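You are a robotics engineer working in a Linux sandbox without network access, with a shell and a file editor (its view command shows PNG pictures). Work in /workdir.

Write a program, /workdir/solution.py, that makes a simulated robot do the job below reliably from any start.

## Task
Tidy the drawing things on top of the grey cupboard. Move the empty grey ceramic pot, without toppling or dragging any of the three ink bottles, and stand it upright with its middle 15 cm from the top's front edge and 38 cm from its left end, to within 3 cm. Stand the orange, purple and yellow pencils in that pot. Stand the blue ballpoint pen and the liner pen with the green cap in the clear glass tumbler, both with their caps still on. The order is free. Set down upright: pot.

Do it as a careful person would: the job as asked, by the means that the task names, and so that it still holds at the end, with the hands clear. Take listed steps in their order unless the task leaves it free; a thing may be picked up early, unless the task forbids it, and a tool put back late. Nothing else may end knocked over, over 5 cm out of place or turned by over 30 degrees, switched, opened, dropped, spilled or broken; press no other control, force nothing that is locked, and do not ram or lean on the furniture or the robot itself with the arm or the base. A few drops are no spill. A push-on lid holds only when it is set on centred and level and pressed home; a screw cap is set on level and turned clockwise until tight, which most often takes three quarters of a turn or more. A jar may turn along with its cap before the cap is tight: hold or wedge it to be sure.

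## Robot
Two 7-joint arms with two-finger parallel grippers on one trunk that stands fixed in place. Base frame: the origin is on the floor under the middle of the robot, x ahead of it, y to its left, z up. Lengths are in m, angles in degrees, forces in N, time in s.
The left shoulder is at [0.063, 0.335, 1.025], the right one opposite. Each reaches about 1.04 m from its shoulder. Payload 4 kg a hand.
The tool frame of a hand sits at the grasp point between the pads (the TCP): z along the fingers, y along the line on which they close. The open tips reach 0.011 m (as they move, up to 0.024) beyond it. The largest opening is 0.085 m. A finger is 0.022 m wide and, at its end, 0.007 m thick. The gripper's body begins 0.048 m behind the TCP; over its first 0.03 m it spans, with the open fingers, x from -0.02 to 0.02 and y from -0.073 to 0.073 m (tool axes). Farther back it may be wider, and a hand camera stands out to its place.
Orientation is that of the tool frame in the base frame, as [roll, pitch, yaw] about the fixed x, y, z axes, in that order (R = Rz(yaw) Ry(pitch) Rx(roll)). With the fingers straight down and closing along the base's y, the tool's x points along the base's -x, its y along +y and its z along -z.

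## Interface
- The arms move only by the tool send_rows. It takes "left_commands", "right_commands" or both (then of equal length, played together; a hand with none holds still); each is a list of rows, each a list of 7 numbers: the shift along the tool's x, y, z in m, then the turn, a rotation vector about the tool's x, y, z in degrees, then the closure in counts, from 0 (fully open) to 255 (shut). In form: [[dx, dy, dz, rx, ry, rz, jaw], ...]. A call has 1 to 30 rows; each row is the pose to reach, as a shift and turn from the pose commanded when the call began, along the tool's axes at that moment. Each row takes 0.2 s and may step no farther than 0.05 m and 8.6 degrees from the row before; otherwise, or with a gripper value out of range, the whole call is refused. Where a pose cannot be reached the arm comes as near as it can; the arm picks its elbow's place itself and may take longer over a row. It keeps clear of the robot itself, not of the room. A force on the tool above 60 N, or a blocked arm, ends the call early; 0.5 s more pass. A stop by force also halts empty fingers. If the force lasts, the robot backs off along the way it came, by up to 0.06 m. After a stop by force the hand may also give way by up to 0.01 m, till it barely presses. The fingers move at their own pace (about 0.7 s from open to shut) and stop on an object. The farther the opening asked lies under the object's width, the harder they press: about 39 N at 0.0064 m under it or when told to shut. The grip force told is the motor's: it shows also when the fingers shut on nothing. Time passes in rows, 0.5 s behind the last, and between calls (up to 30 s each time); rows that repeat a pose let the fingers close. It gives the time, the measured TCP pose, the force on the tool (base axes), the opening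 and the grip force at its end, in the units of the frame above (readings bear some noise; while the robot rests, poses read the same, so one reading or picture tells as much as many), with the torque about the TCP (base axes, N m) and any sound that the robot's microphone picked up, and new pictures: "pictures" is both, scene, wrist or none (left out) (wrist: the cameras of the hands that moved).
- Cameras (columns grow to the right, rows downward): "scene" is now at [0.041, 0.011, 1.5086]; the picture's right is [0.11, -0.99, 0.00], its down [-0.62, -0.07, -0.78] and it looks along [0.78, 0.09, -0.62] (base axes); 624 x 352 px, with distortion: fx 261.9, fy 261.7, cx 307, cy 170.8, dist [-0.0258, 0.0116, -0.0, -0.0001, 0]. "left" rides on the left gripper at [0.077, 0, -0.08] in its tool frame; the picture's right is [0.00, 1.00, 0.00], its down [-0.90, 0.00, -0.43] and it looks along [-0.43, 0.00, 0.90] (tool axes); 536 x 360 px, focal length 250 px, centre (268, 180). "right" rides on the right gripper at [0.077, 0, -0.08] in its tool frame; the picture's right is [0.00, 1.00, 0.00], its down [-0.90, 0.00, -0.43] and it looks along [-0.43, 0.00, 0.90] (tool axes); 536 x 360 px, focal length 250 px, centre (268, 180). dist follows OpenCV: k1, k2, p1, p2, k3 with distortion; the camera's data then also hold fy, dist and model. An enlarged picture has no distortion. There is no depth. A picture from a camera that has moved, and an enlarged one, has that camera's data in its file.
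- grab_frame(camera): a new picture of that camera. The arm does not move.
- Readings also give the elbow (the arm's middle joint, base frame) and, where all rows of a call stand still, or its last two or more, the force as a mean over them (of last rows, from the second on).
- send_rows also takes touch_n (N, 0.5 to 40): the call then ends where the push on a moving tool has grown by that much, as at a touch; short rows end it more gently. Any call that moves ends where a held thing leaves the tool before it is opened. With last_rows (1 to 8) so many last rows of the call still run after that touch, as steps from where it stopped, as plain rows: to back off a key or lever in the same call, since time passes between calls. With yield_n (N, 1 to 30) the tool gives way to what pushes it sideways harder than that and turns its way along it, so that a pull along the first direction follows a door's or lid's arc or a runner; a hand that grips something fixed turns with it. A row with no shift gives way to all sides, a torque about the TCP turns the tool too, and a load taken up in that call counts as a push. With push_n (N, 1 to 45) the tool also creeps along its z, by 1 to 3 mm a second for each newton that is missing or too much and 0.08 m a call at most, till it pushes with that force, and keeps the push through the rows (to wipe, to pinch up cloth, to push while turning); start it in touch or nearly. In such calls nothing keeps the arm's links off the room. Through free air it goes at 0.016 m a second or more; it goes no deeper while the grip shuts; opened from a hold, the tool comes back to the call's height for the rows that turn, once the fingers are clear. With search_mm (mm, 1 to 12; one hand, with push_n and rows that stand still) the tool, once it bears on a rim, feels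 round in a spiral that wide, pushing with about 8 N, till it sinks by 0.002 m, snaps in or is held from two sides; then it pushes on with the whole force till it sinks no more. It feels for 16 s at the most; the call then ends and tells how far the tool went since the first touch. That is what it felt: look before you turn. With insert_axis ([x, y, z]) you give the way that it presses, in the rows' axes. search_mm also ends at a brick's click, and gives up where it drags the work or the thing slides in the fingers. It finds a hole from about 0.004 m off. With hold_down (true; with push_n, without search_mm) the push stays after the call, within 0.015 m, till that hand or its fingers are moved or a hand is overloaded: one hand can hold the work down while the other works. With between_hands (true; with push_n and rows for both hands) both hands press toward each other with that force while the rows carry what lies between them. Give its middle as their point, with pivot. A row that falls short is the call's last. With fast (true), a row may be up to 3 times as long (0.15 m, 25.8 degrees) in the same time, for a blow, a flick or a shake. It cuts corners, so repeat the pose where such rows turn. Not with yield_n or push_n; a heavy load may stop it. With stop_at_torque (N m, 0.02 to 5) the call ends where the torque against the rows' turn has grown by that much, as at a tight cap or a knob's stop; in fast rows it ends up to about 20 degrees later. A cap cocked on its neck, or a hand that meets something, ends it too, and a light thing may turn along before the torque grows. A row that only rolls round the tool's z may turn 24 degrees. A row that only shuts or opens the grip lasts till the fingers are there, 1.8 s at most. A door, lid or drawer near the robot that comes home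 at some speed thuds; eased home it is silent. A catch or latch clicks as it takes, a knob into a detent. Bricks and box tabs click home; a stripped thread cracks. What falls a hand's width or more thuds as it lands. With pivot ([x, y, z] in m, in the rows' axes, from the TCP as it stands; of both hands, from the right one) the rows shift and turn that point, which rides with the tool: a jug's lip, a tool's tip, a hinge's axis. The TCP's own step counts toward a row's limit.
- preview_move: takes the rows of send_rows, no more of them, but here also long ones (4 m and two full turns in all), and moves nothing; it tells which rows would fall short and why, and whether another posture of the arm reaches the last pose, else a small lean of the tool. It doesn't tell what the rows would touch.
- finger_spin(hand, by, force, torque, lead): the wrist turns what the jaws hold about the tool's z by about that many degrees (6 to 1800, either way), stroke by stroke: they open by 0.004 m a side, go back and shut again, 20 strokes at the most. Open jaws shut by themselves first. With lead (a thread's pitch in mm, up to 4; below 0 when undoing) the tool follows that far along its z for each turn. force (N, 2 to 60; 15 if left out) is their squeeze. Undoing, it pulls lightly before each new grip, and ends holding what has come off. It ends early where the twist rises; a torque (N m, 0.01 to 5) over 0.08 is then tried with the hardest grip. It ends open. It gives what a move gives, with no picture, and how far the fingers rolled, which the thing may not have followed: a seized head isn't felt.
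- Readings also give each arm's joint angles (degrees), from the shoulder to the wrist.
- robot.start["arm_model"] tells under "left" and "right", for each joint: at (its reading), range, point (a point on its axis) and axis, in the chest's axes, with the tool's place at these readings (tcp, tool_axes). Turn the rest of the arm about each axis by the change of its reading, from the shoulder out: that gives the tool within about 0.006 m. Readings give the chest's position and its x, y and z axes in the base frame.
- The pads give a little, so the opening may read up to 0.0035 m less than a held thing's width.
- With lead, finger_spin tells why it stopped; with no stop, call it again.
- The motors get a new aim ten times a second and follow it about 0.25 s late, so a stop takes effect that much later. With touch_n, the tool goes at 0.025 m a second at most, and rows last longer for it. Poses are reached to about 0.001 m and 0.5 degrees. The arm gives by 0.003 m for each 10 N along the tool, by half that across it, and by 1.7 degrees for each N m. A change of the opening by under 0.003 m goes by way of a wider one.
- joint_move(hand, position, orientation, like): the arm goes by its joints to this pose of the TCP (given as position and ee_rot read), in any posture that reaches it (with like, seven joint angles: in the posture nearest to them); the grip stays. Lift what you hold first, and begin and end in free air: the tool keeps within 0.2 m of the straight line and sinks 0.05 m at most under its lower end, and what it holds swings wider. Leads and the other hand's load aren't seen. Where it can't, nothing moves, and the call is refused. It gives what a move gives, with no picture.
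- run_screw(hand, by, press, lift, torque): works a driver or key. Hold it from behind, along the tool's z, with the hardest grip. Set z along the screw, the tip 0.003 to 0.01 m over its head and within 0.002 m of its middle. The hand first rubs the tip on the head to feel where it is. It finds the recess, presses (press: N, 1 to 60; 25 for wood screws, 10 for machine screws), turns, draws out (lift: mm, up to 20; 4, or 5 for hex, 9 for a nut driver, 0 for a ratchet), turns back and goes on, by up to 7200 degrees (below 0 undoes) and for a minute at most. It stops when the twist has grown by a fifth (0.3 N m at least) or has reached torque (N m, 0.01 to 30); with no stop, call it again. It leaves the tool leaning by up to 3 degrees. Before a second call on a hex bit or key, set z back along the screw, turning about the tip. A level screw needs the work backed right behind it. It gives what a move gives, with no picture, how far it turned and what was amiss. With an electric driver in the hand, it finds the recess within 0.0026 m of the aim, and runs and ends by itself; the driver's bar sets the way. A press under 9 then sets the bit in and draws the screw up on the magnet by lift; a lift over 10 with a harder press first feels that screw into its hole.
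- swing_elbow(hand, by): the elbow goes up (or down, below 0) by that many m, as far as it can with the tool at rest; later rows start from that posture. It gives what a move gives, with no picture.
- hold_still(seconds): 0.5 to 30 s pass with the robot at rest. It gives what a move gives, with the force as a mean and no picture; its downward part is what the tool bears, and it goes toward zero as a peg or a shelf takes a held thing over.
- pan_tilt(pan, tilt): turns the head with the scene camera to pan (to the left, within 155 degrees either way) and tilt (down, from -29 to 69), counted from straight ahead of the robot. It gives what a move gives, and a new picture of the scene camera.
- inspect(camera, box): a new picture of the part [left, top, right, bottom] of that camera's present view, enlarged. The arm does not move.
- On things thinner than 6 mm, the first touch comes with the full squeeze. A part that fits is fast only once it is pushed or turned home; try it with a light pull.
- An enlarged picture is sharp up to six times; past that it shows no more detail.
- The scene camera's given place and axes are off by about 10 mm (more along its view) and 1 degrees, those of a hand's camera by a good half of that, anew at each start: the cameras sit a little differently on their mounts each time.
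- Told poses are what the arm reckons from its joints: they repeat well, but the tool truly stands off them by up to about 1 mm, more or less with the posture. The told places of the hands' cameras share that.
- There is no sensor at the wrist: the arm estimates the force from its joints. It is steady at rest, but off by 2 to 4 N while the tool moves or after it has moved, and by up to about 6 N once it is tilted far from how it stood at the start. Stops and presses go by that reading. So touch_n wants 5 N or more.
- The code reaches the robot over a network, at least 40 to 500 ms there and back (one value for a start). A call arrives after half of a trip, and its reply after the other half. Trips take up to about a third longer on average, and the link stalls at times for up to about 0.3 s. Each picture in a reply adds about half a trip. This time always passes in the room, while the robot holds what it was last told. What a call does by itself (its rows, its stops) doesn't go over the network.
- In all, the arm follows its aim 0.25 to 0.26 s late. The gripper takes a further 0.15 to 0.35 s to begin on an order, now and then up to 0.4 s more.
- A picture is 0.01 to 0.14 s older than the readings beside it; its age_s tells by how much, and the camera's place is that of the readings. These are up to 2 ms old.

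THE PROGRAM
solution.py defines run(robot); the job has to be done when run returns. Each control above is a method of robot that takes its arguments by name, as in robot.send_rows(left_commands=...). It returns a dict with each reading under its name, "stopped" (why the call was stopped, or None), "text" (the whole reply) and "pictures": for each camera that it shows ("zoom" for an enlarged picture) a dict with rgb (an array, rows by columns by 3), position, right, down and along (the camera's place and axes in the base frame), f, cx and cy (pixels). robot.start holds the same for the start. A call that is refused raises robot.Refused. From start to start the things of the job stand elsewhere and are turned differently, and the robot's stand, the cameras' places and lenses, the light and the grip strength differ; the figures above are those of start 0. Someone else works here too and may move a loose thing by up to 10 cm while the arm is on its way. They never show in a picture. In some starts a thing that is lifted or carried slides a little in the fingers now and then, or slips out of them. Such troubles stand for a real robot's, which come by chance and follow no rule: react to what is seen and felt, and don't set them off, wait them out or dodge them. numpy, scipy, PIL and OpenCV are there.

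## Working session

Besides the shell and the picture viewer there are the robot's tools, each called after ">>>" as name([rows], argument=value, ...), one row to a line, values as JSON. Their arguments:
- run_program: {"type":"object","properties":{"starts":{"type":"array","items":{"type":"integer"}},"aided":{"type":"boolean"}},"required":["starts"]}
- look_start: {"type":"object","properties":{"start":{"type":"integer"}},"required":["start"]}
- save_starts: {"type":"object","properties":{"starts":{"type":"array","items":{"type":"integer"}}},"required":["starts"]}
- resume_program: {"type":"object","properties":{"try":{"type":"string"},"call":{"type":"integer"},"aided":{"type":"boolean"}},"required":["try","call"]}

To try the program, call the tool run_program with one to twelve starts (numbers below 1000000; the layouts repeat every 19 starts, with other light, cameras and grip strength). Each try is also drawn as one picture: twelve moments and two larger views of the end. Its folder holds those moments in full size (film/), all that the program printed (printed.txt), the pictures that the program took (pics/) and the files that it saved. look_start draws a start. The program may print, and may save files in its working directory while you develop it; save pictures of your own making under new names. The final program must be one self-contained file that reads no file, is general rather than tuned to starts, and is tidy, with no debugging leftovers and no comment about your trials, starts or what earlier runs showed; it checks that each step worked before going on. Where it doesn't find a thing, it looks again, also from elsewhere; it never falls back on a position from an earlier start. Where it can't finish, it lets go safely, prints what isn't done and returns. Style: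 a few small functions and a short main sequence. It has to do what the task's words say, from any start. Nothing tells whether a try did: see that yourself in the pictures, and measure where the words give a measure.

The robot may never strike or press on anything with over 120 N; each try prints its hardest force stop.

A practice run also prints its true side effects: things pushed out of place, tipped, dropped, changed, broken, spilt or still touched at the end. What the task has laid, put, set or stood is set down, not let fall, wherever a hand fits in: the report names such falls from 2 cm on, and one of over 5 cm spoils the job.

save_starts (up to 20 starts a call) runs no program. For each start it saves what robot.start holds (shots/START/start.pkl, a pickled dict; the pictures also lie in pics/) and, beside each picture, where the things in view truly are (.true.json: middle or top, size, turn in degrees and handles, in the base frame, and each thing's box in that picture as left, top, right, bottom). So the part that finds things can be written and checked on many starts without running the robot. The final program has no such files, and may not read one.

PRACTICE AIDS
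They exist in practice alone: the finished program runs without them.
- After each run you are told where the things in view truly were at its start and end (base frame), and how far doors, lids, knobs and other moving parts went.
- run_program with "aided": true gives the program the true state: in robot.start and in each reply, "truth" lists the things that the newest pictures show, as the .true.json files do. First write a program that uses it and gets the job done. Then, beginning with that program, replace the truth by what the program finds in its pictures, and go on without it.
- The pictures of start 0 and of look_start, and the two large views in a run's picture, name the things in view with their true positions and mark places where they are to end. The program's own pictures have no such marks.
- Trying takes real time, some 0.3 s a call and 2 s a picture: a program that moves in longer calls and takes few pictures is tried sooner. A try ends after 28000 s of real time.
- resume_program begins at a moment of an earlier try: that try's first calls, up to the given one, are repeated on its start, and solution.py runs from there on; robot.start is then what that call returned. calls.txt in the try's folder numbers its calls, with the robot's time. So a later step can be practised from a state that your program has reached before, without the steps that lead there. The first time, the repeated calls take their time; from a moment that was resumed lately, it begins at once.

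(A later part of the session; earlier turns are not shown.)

View /workdir/runs/010_start3/film.png

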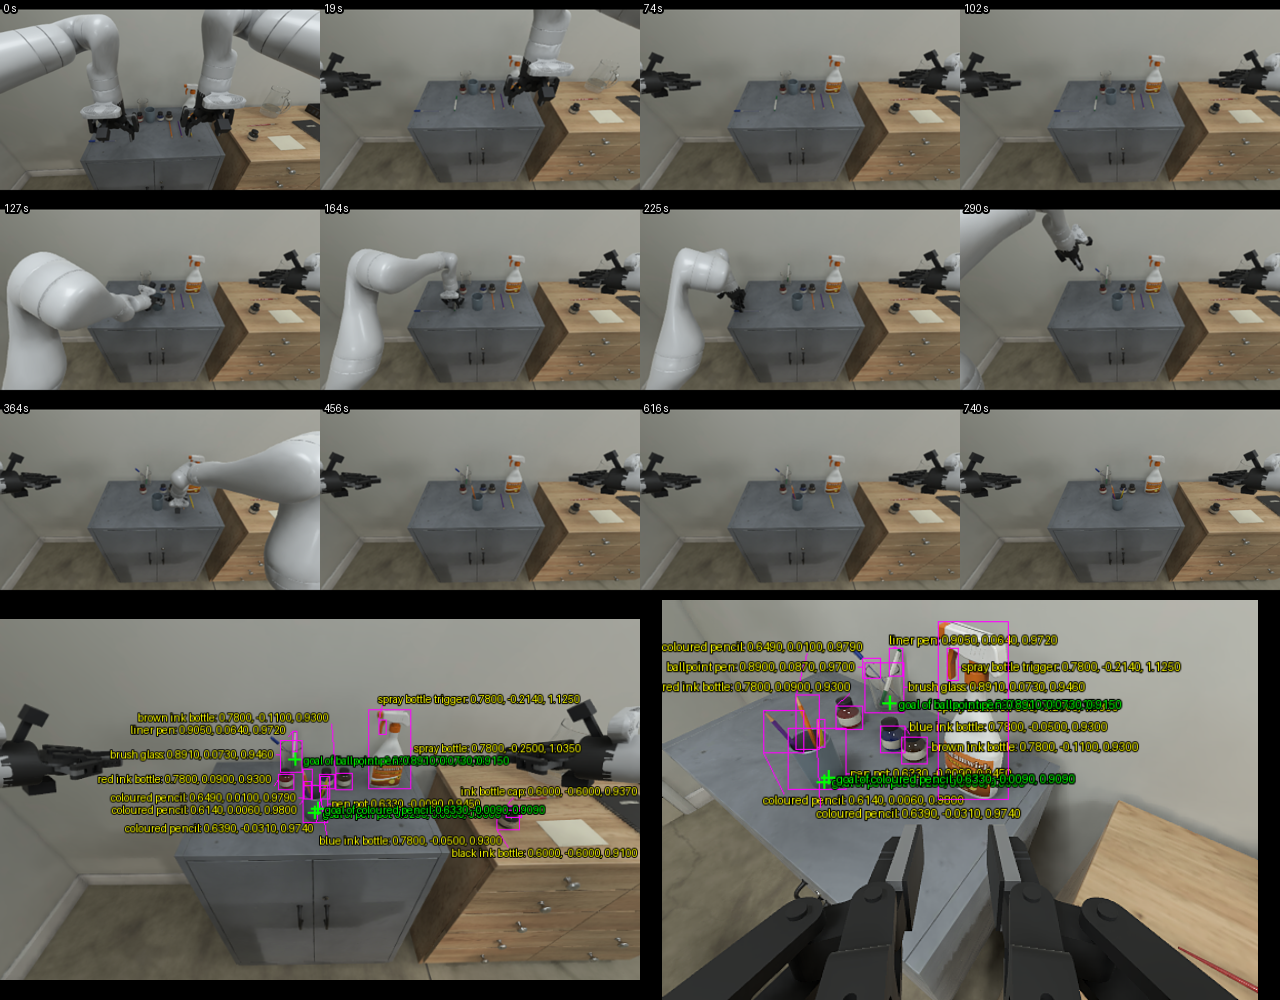

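```bash
cd /workdir && cat build.sh && wc -l src/*.py && cat src/a_head.py src/b_see.py
```

```text
#!/bin/sh
# build.sh dev|final
cd /workdir
if [ "$1" = final ]; then cat src/*.py | grep -v '^ *note(' | grep -v ': note(' > solution.py; else cat src/*.py dev/footer.py > solution.py; fi
python -m py_compile solution.py && wc -l solution.py
  132 src/a_head.py
  242 src/b_see.py
  129 src/c_arm.py
  160 src/d_scene.py
  229 src/e_job.py
  892 total
"""Tidies the drawing things on the grey cupboard.

The hand cameras and the head camera are calibrated against each other on the things themselves.
The pot is carried low to its place. Each pen and pencil is picked up near one end, turned upright,
lowered to the bottom of its holder and leant on the rim. Every step is checked by sight or touch.
"""
from contextlib import suppress
from dataclasses import dataclass
from functools import partial
from itertools import product

import cv2
import numpy as np
from scipy.optimize import least_squares
from scipy.spatial.transform import Rotation

UP = np.array([0.0, 0.0, 1.0])
POT_FROM_FRONT, POT_FROM_LEFT = 0.15, 0.38


class Setback(Exception):
    """A step did not work out; the hands are empty and it may be tried again."""


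# ---------------------------------------------------------------- the things and their shapes

@dataclass(frozen=True)
class Cup:
    name: str
    radius: float       # of the middle of the rim
    height: float
    wall: float
    bottom: float       # height of the inside bottom
    rim: str            # the shade in which the rim stands out


@dataclass(frozen=True)
class Stick:
    """A pen or pencil. Distances run from its head, the end that should finish on top."""
    name: str
    cup: Cup
    length: float
    radius: float
    bands: tuple        # (shade, from, to, radius, weight); the first is the most telling
    grips: tuple        # where it is held with its head up, and with its head down


@dataclass(frozen=True)
class Bottle:
    name: str
    count: int
    shape: tuple        # (radius, height) of the upright cylinders that cover it
    label: tuple        # (shade, radius, lower edge, upper edge)


POT = Cup("pot", 0.0325, 0.089, 0.005, 0.004, "glaze")
GLASS = Cup("glass tumbler", 0.0385, 0.090, 0.003, 0.010, "dark")


def pencil(colour, length):
    bands = ((colour, 0.020, length, 0.0038, 0.88), ("wood", 0.007, 0.018, 0.003, 0.12))
    return Stick(colour + " pencil", POT, length, 0.0036, bands, (0.030, length - 0.018))


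STICKS = (
    Stick("liner pen", GLASS, 0.1355, 0.0045,
          (("green", 0.0985, 0.1355, 0.0048, 0.45), ("white", 0.005, 0.0985, 0.0045, 0.4), ("green", 0.0, 0.005, 0.0045, 0.15)),
          (0.018, 0.084)),
    Stick("ballpoint pen", GLASS, 0.163, 0.004,
          (("blue", 0.0, 0.038, 0.0055, 0.6), ("ink", 0.055, 0.150, 0.002, 0.4)), (0.053, 0.133)),
    pencil("orange", 0.154), pencil("purple", 0.154), pencil("yellow", 0.143))
INK_BOTTLES = Bottle("ink bottles", 3, ((0.025, 0.045), (0.015, 0.060)), ("white", 0.025, 0.008, 0.030))
SPRAY_BOTTLE = Bottle("spray bottle", 1, ((0.062, 0.275),), ("warm", 0.033, 0.018, 0.102))


# ---------------------------------------------------------------- geometry

def unit(v):
    return v / np.linalg.norm(v, axis=-1, keepdims=True)


def heading(angle):
    return np.stack([np.cos(angle), np.sin(angle), np.zeros_like(angle)], -1)


def bearing(direction):
    return np.arctan2(direction[1], direction[0])


def turn(vector):
    return cv2.Rodrigues(np.asarray(vector, float))[0]


def turn_vector(matrix):
    return Rotation.from_matrix(matrix).as_rotvec()


def least_turn(direction, onto):
    return Rotation.align_vectors(onto, direction)[0].as_matrix()


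def angle_between(axes, other_axes):
    return np.arccos(np.clip((np.sum(axes * other_axes) - 1) / 2, -1, 1))


def grid(*axes):
    return np.stack(np.meshgrid(*axes, indexing="ij"), -1).reshape(-1, len(axes))


def at_height(xy, z):
    return np.concatenate([xy[..., :2], np.full(xy.shape[:-1] + (1,), z)], -1)


def ramp(x, low, high):
    return np.clip((x - low) / (high - low), 0, 1)


def climb(score, seeds, steps, starts=4):
    """Pattern search from the best distinct seeds. Gives the peaks as (parameters, score), best first."""
    values = np.concatenate([score(part) for part in np.array_split(seeds, len(seeds) // 4000 + 1)])
    moves = grid(*[(0, -step, step) for step in steps])
    peaks = []
    while len(peaks) < starts and values.max() > -np.inf:
        x, size = seeds[np.argmax(values)], 1.0
        values[(abs(seeds - x) < 5 * np.array(steps)).all(axis=1)] = -np.inf
        while size > 0.1:
            near = score(x + size * moves)
            best = np.argmax(near) if near.max() > near[0] + 1e-5 else 0
            x, size = x + size * moves[best], size if best else size / 2
        peaks.append((x, float(near[0])))
    return sorted(peaks, key=lambda peak: -peak[1])


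# ---------------------------------------------------------------- pictures

HUES = {"orange": (22, 12), "wood": (30, 22), "yellow": (51, 13), "green": (140, 35), "blue": (229, 16),
        "purple": (270, 20)}


class Picture:
    """A white-balanced picture. mounts holds each camera's shift and turn from its told pose."""

    def __init__(self, data, camera, mounts):
        self.data, self.camera, self.mounts, self.shades = data, camera, mounts, {}
        rgb = cv2.GaussianBlur(data["rgb"].astype(np.float32), (0, 0), 0.7)
        greyish = (np.ptp(rgb, axis=2) < 0.3 * rgb.max(axis=2)) & (rgb.min(axis=2) > 50)
        self.rgb = rgb / np.median(rgb[greyish] if greyish.any() else rgb.reshape(-1, 3) + 1, axis=0)

    def pose(self):
        axes = np.array([self.data[key] for key in ("right", "down", "along")], float).T
        mount = self.mounts[self.camera]
        return self.data["position"] + axes @ mount[:3], axes @ turn(mount[3:])

    def project(self, points):
        eye, axes = self.pose()
        local = (points - eye) @ axes
        return self.data["f"] * local[..., :2] / np.maximum(local[..., 2:], 1e-3) + (self.data["cx"], self.data["cy"])

    def sample(self, image, points):
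        """The image's values where the points appear; not a number outside the picture."""
        pixels = (self.project(points) - 0.5).astype(np.float32).reshape(-1, 2)
        rows = np.resize(pixels, (len(pixels) // 1000 + 1, 1000, 2))
        values = cv2.remap(image, rows, None, cv2.INTER_LINEAR, borderValue=np.nan)
        return values.ravel()[:len(pixels)].reshape(points.shape[:-1])

    def shade(self, name):
        """How strongly each pixel has that shade."""
        if name not in self.shades:
            red, green, blue = cv2.split(self.rgb)
            hue, saturation, value = cv2.split(cv2.cvtColor(self.rgb, cv2.COLOR_RGB2HSV))
            if name in HUES:
                middle, width = HUES[name]
                full = 0.35 if name == "wood" else 0.6
                self.shades[name] = (ramp(abs(hue - middle), 1.4 * width, 0.6 * width)
                                     * ramp(saturation, 0.15, full) * ramp(value, 0.2, 0.45))
            else:
                self.shades[name] = {
                    "white": lambda: 1.5 * np.minimum(np.minimum(red, green), blue),
                    "ink": lambda: 4 * np.clip((blue - green) / (green + 0.2), -0.2, 0.3),
                    "glaze": lambda: 3 * (blue - 0.6 * red),
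                    "dark": lambda: -2 * np.log(green + 0.1),
                    "top": lambda: 8 * np.clip(cv2.GaussianBlur((blue - red) / (green + 0.1), (0, 0), 1.5), -0.15, 0.15),
                    "warm": lambda: 3 * (red - blue) / (red + 0.2),
                }[name]()
        return self.shades[name]

    def stands_out(self, shade, points, *references):
        """How far the points outdo all their reference points in that shade, from 0 to 1."""
        image = self.shade(shade)
        lead = self.sample(image, points) - np.max([self.sample(image, r) for r in references], axis=0)
        return np.tanh(1.5 * np.maximum(np.nan_to_num(lead), 0))


# ---------------------------------------------------------------- finding things in pictures

def agreed(matches):
    """High only where two of the pictures match; the thing may be hidden in the others."""
    return np.sqrt(np.sort(matches, axis=0)[-2:]).mean(axis=0) ** 2


def stick_match(picture, stick, heads, axes):
    """How well the stick fits the picture, for each position of its head and direction of its axis."""
    heads, axes, total = heads[:, None], axes[:, None], 0
    for shade, first, last, radius, weight in stick.bands:
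        inset = min(0.003, (last - first) / 3)
        along = heads + np.linspace(first + inset, last - inset, 6 if len(heads) > 100 else 24)[:, None] * axes
        aside = (radius + 0.0025) * unit(np.cross(axes, along - picture.pose()[0]))
        shaft = picture.stands_out(shade, along, along + aside, along - aside).mean(axis=1)
        ends = along[:, [0, -1]]
        blunt = picture.stands_out(shade, ends, ends + np.array([[-0.006], [0.006]]) * axes).mean(axis=1)
        total = total + weight * shaft * (0.7 + 0.3 * blunt)
    return total


def fit_stick(pictures, stick, pose, seeds, steps, doubt=0.0):
    """The best (head, axis) of those that pose(parameters) gives, and its match. doubt favours small parameters."""
    def match(x):
        return agreed([stick_match(p, stick, *pose(x)) for p in pictures]) - np.sum(doubt * abs(x), axis=1)

    x, score = climb(match, seeds, steps)[0]
    return pose(x), score


def thin_spots(pictures, shade, places):
    """Those of the places at which some picture shows a narrow patch of that shade."""
    ring = 0.012 * heading(np.arange(8) * np.pi / 4)
    spots = []
    for picture in pictures:
        image = picture.shade(shade)
        hits = places[picture.sample(image, places) > 0.3]
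        spots.append(hits[(picture.sample(image, hits[:, None] + ring) > 0.3).sum(axis=1) <= 3])
    return np.random.default_rng(0).permutation(np.concatenate(spots))[:200]


def find_lying(pictures, stick, top, places):
    """The stick lying on the top with its most telling band at one of the places."""
    shade, first, last = stick.bands[0][:3]

    def pose(x):
        return at_height(x, top + stick.radius) - (first + last) / 2 * heading(x[..., 2]), heading(x[..., 2])

    spots = thin_spots(pictures, shade, at_height(places, top + stick.radius))
    if not len(spots):
        return None, 0.0
    seeds = np.array([(*spot[:2], angle) for spot in spots for angle in np.radians(np.arange(0, 360, 5))])
    (head, axis), _ = fit_stick(pictures, stick, pose, seeds, (0.003, 0.003, 0.03))
    either_way = np.array([(*(head + (first + last) / 2 * axis)[:2], bearing(axis) + flip) for flip in (0, np.pi)])
    return fit_stick(pictures, stick, pose, either_way, (0.003, 0.003, 0.03))


def find_standing(pictures, stick, cup, rim):
    """The stick standing in the cup, either way up: by where it meets the bottom and passes the rim."""
    def pose(x, head_up):
        foot = rim + at_height(x, cup.bottom - cup.height)
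        up = unit(rim + at_height(x[..., 2:], 0) - foot)
        return (foot + stick.length * up, -up) if head_up else (foot, up)

    def inside(step):
        points = grid(*[np.arange(-0.035, 0.036, step)] * 2)
        return points[np.linalg.norm(points, axis=1) < cup.radius]

    seeds = np.array([(*foot, *passing) for foot, passing in product(inside(0.014), inside(0.005))])
    steps = (0.004, 0.004, 0.002, 0.002)
    fits = [fit_stick(pictures, stick, partial(pose, head_up=head_up), seeds, steps) for head_up in (True, False)]
    return max(fits, key=lambda fit: fit[1])


def find_turned(pictures, stick, head, axis, pivot, normal):
    """The stick after a small shift and a turn about the pivot, in the plane with that normal."""
    across = np.cross(normal, axis)

    def pose(x):
        turned = np.cos(x[..., 2:]) * axis + np.sin(x[..., 2:]) * across
        return head + pivot * axis + x[..., :1] * across + (x[..., 1:2] - pivot) * turned, turned

    seeds = grid(np.linspace(-0.012, 0.012, 7), np.linspace(-0.03, 0.03, 7), np.radians(np.arange(-60, 61, 2)))
    return fit_stick(pictures, stick, pose, seeds, (0.002, 0.004, 0.02), doubt=np.array([2, 1, 0.12]))


def find_cup(pictures, cup, rim_height, places):
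    """Gives the middle of the cup's rim, at that height over one of the places, and its match."""
    def match(x):
        spokes = heading(np.linspace(0, 2 * np.pi, 16 if len(x) > 100 else 64, endpoint=False))
        rim = at_height(x, rim_height)[:, None] + cup.radius * spokes
        aside = (cup.wall / 2 + 0.003) * spokes
        return agreed([np.sqrt(p.stands_out(cup.rim, rim, rim + aside, rim - aside)).mean(axis=1) for p in pictures])

    x, score = climb(match, places[:, :2], (0.002, 0.002), starts=6)[0]
    return at_height(x, rim_height), score


def find_bottles(pictures, bottle, top, places):
    """The places of the bottles of that kind, told by the label round their side."""
    shade, radius, low, high = bottle.label

    def match(x, picture):
        foot = at_height(x, top)[:, None]
        near = unit(at_height(picture.pose()[0] - foot, 0))
        arc = np.linspace(-1.1, 1.1, 7)[:, None]
        side = foot + radius * (np.cos(arc) * near + np.sin(arc) * np.cross(UP, near))
        return np.mean([picture.stands_out(shade, side + (low + inset) * UP, side + (low - inset) * UP)
                        * picture.stands_out(shade, side + (high - inset) * UP, side + (high + inset) * UP)
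                        for inset in (0.002, 0.005)], axis=(0, 2))

    found = []
    for x, score in climb(lambda x: agreed([match(x, p) for p in pictures]), places, (0.004, 0.004), starts=8):
        if score > 0.25 and all(np.linalg.norm(x - other) > 0.045 for other in found):
            found.append(x)
    return found[:bottle.count]


def find_edges(pictures, inside):
    """The front, right, back and left edge of the top, as outward normals and distances from the origin."""
    yaws, distances = np.radians(np.arange(-15, 16)), np.arange(0.08, 0.6, 0.003)

    def match(normal):
        lines = inside + distances[:, None, None] * normal + np.linspace(-0.18, 0.18, 13)[:, None] * np.cross(UP, normal)
        total = 0
        for picture, step in product(pictures, (0.003 * normal, 0.008 * normal)):
            looks_over_it = (lines - picture.pose()[0]) @ normal > 0
            total = total + np.where(looks_over_it, picture.stands_out("top", lines - step, lines + step),
                                     picture.stands_out("white", lines - step, lines + step))
        return total.mean(axis=1)

    normals = heading(yaws[:, None] + np.radians([180, -90, 0, 90]))
    matches = np.array([[match(normal) for normal in four] for four in normals])
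    best = np.argmax(matches.max(axis=2).sum(axis=1))
    if matches[best].max(axis=1).min() < 2:
        raise Setback("an edge of the cupboard's top is not to be seen")
    colour_fringe = 0.005
    return normals[best], distances[matches[best].argmax(axis=1)] + colour_fringe + normals[best] @ inside


# ---------------------------------------------------------------- calibration

def sightings(pictures, top, places):
    """Marks on the things as (picture, name, height above the top, place as seen in that picture)."""
    seen = []
    for picture in pictures:
        for stick in STICKS:
            pose, score = find_lying([picture], stick, top, places)
            if score > 0.5:
                seen += [(picture, (stick.name, end), stick.radius, pose[0] + end * pose[1]) for end in (0, stick.length)]
        for cup in (POT, GLASS):
            rim, score = find_cup([picture], cup, top + cup.height, places)
            if score > 0.42:
                seen.append((picture, cup.name, cup.height, rim))
    return seen


def adjust_cameras(seen, mounts, top):
    """Bundle adjustment: corrects the mounts in place. Gives the top's height and the marks' places."""
    names = list(dict.fromkeys(name for _, name, _, _ in seen))
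    if len(names) < 5:
        raise Setback("too few of the drawing things are to be seen")
    marks = np.array([np.median([place[:2] for _, other, _, place in seen if other == name], axis=0) for name in names])
    pixels = [picture.project(place) for picture, _, _, place in seen]
    spread = np.concatenate([np.repeat((0.01, 0.017) if camera == "scene" else (0.006, 0.01), 3) for camera in mounts])

    def misfit(x):
        mounts.update(zip(list(mounts), x[1:19].reshape(3, 6)))
        errors = [x[1:19] / spread]
        for (picture, name, height, _), pixel in zip(seen, pixels):
            point = at_height(x[19:].reshape(-1, 2)[names.index(name)], x[0] + height)
            metres_per_pixel = np.linalg.norm(point - picture.pose()[0]) / picture.data["f"]
            errors.append((picture.project(point) - pixel) / (0.4 + 0.0005 / metres_per_pixel))
        return np.concatenate(errors)

    x = np.concatenate([[top], *mounts.values(), marks.ravel()])
    for loss in ("soft_l1", "cauchy"):
        x = least_squares(misfit, x, loss=loss, f_scale=2.0, x_scale=0.01, max_nfev=40).x
    misfit(x)
    return x[0], x[19:].reshape(-1, 2)
```

```bash
cd /workdir && cat src/c_arm.py src/d_scene.py
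```

```text
# ---------------------------------------------------------------- the arms

OPEN, PINCH, LET_GO = 0.085, 0.028, 0.022       # finger openings
LOWEST_ELBOW = 1.2
FINGERTIP = 0.020                               # how far a pinched stick lies beyond the tool's origin


def aim(azimuth, tilt, roll=0):
    """Tool axes with the fingers tilted from straight down toward the azimuth. Roll 180 puts the camera on top."""
    return Rotation.from_euler("ZYZ", [azimuth, 180 - tilt, roll], degrees=True).as_matrix()


def hand_spheres(opening):
    """Spheres (x, y, z, radius) in the tool's frame that cover the hand and the wrist."""
    half, tip = opening / 2, 0.024 - 0.013 * (opening / OPEN) ** 2
    finger = [(x, half + 0.003, tip - back, 0.005) for x in (-0.006, 0.006) for back in (0.005, 0.015, 0.025)]
    finger += [(0, half + 0.009, tip - 0.037, 0.013), (0, half + 0.020, tip - 0.054, 0.013),
               (0, 0.6 * half + 0.035, tip - 0.073, 0.013), (0, 0.2 * half + 0.050, tip - 0.092, 0.013),
               (0, 0.5 * half + 0.010, -0.056, 0.018)]
    body = [(0, 0, z, 0.043) for z in (-0.105, -0.145, -0.185, -0.225, -0.265)] + [(0, 0, -0.315, 0.06)]
    cameras = [(0.077, 0, -0.095, 0.032), (0.06, 0.025, -0.18, 0.03), (0.06, -0.025, -0.18, 0.03), (-0.05, 0, -0.12, 0.03)]
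    return np.concatenate([finger, np.multiply(finger, (1, -1, 1, 1)), body, cameras])


def stick_spheres(stick, head, axis):
    return np.array([(*(head + along * axis), stick.radius) for along in np.linspace(0, stick.length, 20)])


def placed(spheres, poses):
    """The spheres of the tool's frame as they lie in the base frame at each pose."""
    return np.array([np.c_[position + spheres[:, :3] @ axes.T, spheres[:, 3]] for position, axes in poses])


def gaps(spheres, solids):
    """For each set of spheres, the least distance to the solids."""
    x, y, z, radius = np.moveaxis(spheres, -1, 0)[..., None]
    across = abs(np.hypot(x - solids[:, 0], y - solids[:, 1]) - solids[:, 2]) - solids[:, 3]
    upright = np.maximum(solids[:, 4] - z, z - solids[:, 5])
    return (np.hypot(np.maximum(across, 0), np.maximum(upright, 0)) - radius).min(axis=(-2, -1))


def straight(corners, axes, step):
    """Poses along the straight lines from corner to corner."""
    return [(corners[0], axes)] + [(a + k * (b - a), axes) for a, b in zip(corners, corners[1:])
                                   for k in np.linspace(0, 1, int(np.linalg.norm(b - a) / step) + 2)[1:]]


def paced(poses, step=0.025, angle=0.1):
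    """Thins closely spaced poses to one for each row of a move."""
    kept = poses[:1]
    for position, axes in poses:
        if np.linalg.norm(position - kept[-1][0]) > step or angle_between(axes, kept[-1][1]) > angle:
            kept.append((position, axes))
    return kept[1:] + poses[-1:]


class Arm:
    """One arm: its latest readings and its plain moves. A pose is a pair of position and axes."""

    def __init__(self, robot, side):
        self.robot, self.side, self.outward = robot, side, 1 if side == "left" else -1
        self.opening, self.load = OPEN, np.zeros((0, 4))
        self.read(robot.start)

    def read(self, reply):
        self.position, self.width = np.array(reply[self.side + "_position"]), reply[self.side + "_width"]
        self.axes = Rotation.from_euler("xyz", reply[self.side + "_ee_rot"], degrees=True).as_matrix()
        self.elbow = reply[self.side + "_elbow"]

    def is_at(self, position, axes, slack=1):
        return np.linalg.norm(position - self.position) < 0.005 * slack and angle_between(axes, self.axes) < 0.025 * slack

    def holds(self):
        return self.opening == 0 and self.width > 0.003

    def spheres(self):
        return np.concatenate([hand_spheres(max(self.width, self.opening)), self.load])

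    def rows(self, poses):
        jaw = round(255 * (1 - self.opening / OPEN))
        return {self.side + "_commands": [
            [*((position - self.position) @ self.axes).tolist(), *np.degrees(turn_vector(self.axes.T @ axes)).tolist(), jaw]
            for position, axes in poses]}

    def can_follow(self, poses):
        text = self.robot.preview_move(**self.rows(paced(poses, 0.05, 0.25)[-30:]))["text"]
        if "every row is in reach" not in text: note("PREVIEW", text)
        return "every row is in reach" in text

    def follow(self, poses, **options):
        """Sends the hand through the poses. Tells whether it got to the end without being stopped."""
        for first in range(0, len(poses), 20):
            reply = self.robot.send_rows(**self.rows(poses[first:first + 20]), **options)
            self.read(reply)
            if reply["stopped"] or not self.is_at(*poses[first:first + 20][-1]):
                return False
        return True

    def sweep(self, poses):
        """Follows a way that turns the hand far, and keeps the elbow from sinking toward the furniture meanwhile."""
        for first in range(0, len(poses), 10):
            if not self.follow(poses[first:first + 10]):
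                return False
            if self.elbow[2] < LOWEST_ELBOW:
                self.read(self.robot.swing_elbow(hand=self.side, by=LOWEST_ELBOW + 0.08 - self.elbow[2]))
        return True

    def go(self, *corners, axes=None, step=0.015):
        """Moves the hand straight from corner to corner, after at most a slight turn."""
        if not self.follow(straight([self.position, *corners], self.axes if axes is None else axes, step)):
            raise Setback(f"the {self.side} hand was stopped on its way")

    def feel_down(self, depth, step=0.001, force=6):
        """Lowers the hand by up to that depth. Tells whether it met something."""
        return not self.follow(straight([self.position, self.position - depth * UP], self.axes, step), touch_n=force)

    def set_fingers(self, opening):
        self.opening = opening
        self.follow([(self.position, self.axes)])
        if opening:
            self.load = np.zeros((0, 4))

    def take_posture(self, position, axes, joints):
        """Goes to the pose by the joints, which undoes the drift of the elbow and the twist of the wrist."""
        with suppress(self.robot.Refused):
            angles = Rotation.from_matrix(axes).as_euler("xyz", degrees=True).tolist()
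            self.read(self.robot.joint_move(hand=self.side, position=position.tolist(), orientation=angles, like=joints))


# ---------------------------------------------------------------- the cupboard's top

PARKED_JOINTS = [-10, 8, 45, 105, -65, 80, 110]


def cheapest(options, count):
    """The first few of (cost, option) pairs by their cost."""
    return sorted(options, key=lambda pair: pair[0])[:count]


class Scene:
    """What is known of the cupboard's top and the things on it, and moves that keep clear of them."""

    def __init__(self, robot):
        self.robot, self.arms = robot, (Arm(robot, "left"), Arm(robot, "right"))
        self.mounts = {camera: np.zeros(6) for camera in ("left", "right", "scene")}
        self.head = Picture(robot.pan_tilt(pan=0, tilt=42)["pictures"]["scene"], "scene", self.mounts)
        self.top = 0.88                                                 # a worktop within reach, until measured
        self.normals, self.distances = heading(np.radians([180, -90, 0, 90])), np.array([-0.35, 0.55, 1.1, 0.55])
        self.bottles, self.rims, self.sticks = {}, {}, {}

    def spot(self, from_front, from_left):
        xy = np.linalg.solve(self.normals[[0, 3], :2], self.distances[[0, 3]] - (from_front, from_left))
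        return at_height(xy, self.top)

    def places(self, step, margin=0.0):
        """Points all over the top."""
        points = grid(np.arange(0.2, 1.3, step), np.arange(-0.8, 0.8, step))
        return points[(points @ self.normals[:, :2].T < self.distances - margin).all(axis=1)]

    def hand_view(self, arm):
        return Picture(self.robot.grab_frame(camera=arm.side)["pictures"][arm.side], arm.side, self.mounts)

    def head_view(self, places, height):
        """An enlarged picture of the head camera that takes in the room over those places."""
        pixels = self.head.project(np.r_[at_height(places, self.top), at_height(places, self.top + height)])
        box = np.clip([pixels.min(axis=0) - 4, pixels.max(axis=0) + 4], 0, self.head.rgb.shape[1::-1])
        reply = self.robot.inspect(camera="scene", box=box.astype(int).ravel().tolist())
        return Picture(reply["pictures"]["zoom"], "scene", self.mounts)

    def tour(self):
        """Pictures from above with both hand cameras."""
        pictures = []
        for arm in self.arms:
            for x, z, axes in ((0.55, 1.18, aim(0, 8)), (0.63, 1.22, aim(-5 * arm.outward, 40, 180))):
                self.travel(arm, (np.array([x, 0.17 * arm.outward, z]), axes))
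                pictures.append(self.hand_view(arm))
            self.park(arm)
        return pictures

    def overview(self):
        """Pictures of the whole top from both parked hands and from the head."""
        for arm in self.arms:
            self.park(arm)
        return [*map(self.hand_view, self.arms), self.head_view(self.places(0.02), 0.18)]

    def calibrate(self):
        """Measures how the cameras sit, the height of the top and its edges."""
        pictures = self.tour() + self.overview()
        for _ in range(2):
            self.top, marks = adjust_cameras(sightings(pictures, self.top, self.places(0.003)), self.mounts, self.top)
        self.normals, self.distances = find_edges(pictures, at_height(np.median(marks, axis=0), self.top))

    def survey(self):
        """Finds all things afresh, and looks from more sides if one is missing."""
        pictures = self.overview()
        if not self.find_things(pictures):
            self.find_things(self.tour() + pictures)

    def find_things(self, pictures):
        places = self.places(0.003, -0.01)
        self.bottles = {kind: find_bottles(pictures, kind, self.top, places) for kind in (INK_BOTTLES, SPRAY_BOTTLE)}
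        cups = {cup: find_cup(pictures, cup, self.top + cup.height, places) for cup in (POT, GLASS)}
        self.rims = {cup: rim for cup, (rim, score) in cups.items() if score > 0.27}
        self.sticks = {}
        for stick in STICKS:
            fits = [find_lying(pictures, stick, self.top, places)]
            if stick.cup in self.rims and fits[0][1] < 0.5:
                fits.append(find_standing(pictures, stick, stick.cup, self.rims[stick.cup]))
            pose, score = max(fits, key=lambda fit: fit[1])
            note(stick.name, [round(f[1], 2) for f in fits], pose)
            if score > 0.15:
                self.sticks[stick] = pose
        note(cups.values(), self.bottles.values())
        return (len(self.rims) == 2 and len(self.sticks) == len(STICKS)
                and all(len(found) == kind.count for kind, found in self.bottles.items()))

    def stands(self, stick):
        return stick in self.sticks and abs(self.sticks[stick][1][2]) > 0.5

    def refind_cup(self, cup, pictures):
        """Updates the place of the cup and of what stands in it. Gives how far it has moved."""
        near = self.rims[cup][:2] + grid(*[np.arange(-0.12, 0.121, 0.003)] * 2)
        rim, score = find_cup(pictures, cup, self.top + cup.height, near)
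        note("refind", cup.name, rim, score)
        if score < 0.25:
            raise Setback(f"the {cup.name} is not where it was")
        shift, self.rims[cup] = rim - self.rims[cup], rim
        for stick, (head, axis) in self.sticks.items():
            if stick.cup == cup and self.stands(stick):
                self.sticks[stick] = head + shift, axis
        return np.linalg.norm(shift)

    def solids(self, without=()):
        """The obstacles as upright tubes: x, y, radius, half the wall's thickness, lower and upper end."""
        solids = {"top": [(0, 0, 0, 9, 0, self.top)],
                  "wall": [(*(self.normals[2, :2] * (self.distances[2] + 99.01)), 0, 99, 0, 9)]}
        for kind, found in self.bottles.items():
            solids[kind] = [(*xy, 0, radius, 0, self.top + height) for xy in found for radius, height in kind.shape]
        for cup, (x, y, z) in self.rims.items():
            solids[cup] = [(x, y, cup.radius, cup.wall / 2, 0, z)]
        for stick, pose in self.sticks.items():
            solids[stick] = [(x, y, 0, radius, z - radius, z + radius) for x, y, z, radius in stick_spheres(stick, *pose)]
        return np.array([row for thing, rows in solids.items() if thing not in without for row in rows])

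    def route(self, arm, poses):
        """A short way to the first pose that keeps the hand and its load clear and lets it go on through the rest."""
        position, axes = poses[0]
        time = np.linspace(0, 1, 241)[:, None]
        progress, swell = ramp(time, 0.08, 0.92), ramp(np.minimum(time, 1 - time), 0, 0.25)
        swing = least_turn(arm.axes[:, 2], axes[:, 2])
        roll = turn_vector((swing @ arm.axes).T @ axes)
        spheres, solids, ways = arm.spheres(), self.solids(), []
        for twist in (roll, roll - np.copysign(2 * np.pi, roll[2]) * UP):
            turns = Rotation.from_rotvec(progress * turn_vector(swing)).as_matrix() @ arm.axes @ Rotation.from_rotvec(progress * twist).as_matrix()
            options = []
            for back, up in product((0, 0.06, 0.12), (0, 0.03, 0.06, 0.1, 0.16)):
                way = list(zip(arm.position + progress * (position - arm.position) + swell * (-back, 0, up), turns))
                room = gaps(placed(spheres, way[::6]), solids)
                if room.min() > min(room[0], room[-1], 0.005) - 0.002:
                    crowding = np.sum(np.minimum(room - min(0.025, max(room[0], room[-1])), 0) ** 2)
                    options.append((2 * back + up + 0.05 * abs(twist[2]) + 200 * crowding, way))
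            ways += [(cost, paced(way)) for cost, way in cheapest(options, 2)]
        return next((way for _, way in cheapest(ways, 4) if arm.can_follow(way + poses)), None)

    def start_best(self, options, opening, purpose):
        """Of options (cost, (arm, poses, *details)), takes the cheapest that the arm can carry out and brings the
        hand to its first pose. Gives the arm and the details."""
        for _, (arm, poses, *details) in cheapest(options, 24):
            arm.opening, held = opening, arm.holds()
            way = self.route(arm, poses)
            if way and arm.sweep(way):
                return arm, *details
            if held and not arm.holds():
                raise Setback("what the hand held has slipped out")
        raise Setback(f"no hand can {purpose}")

    def travel(self, arm, pose):
        self.start_best([(0, (arm, [pose]))] * 2, OPEN if arm.opening == OPEN else PINCH, "get to its viewpoint")

    def park(self, arm):
        pose = np.array([0.5, 0.42 * arm.outward, 1.2]), aim(-35 * arm.outward, 65, 180)
        if not arm.is_at(*pose):
            try:
                self.travel(arm, pose)
            except Setback:
                arm.follow(straight([arm.position, at_height(arm.position, self.top + 0.35)], arm.axes, 0.015))
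            arm.take_posture(*pose, PARKED_JOINTS)
```

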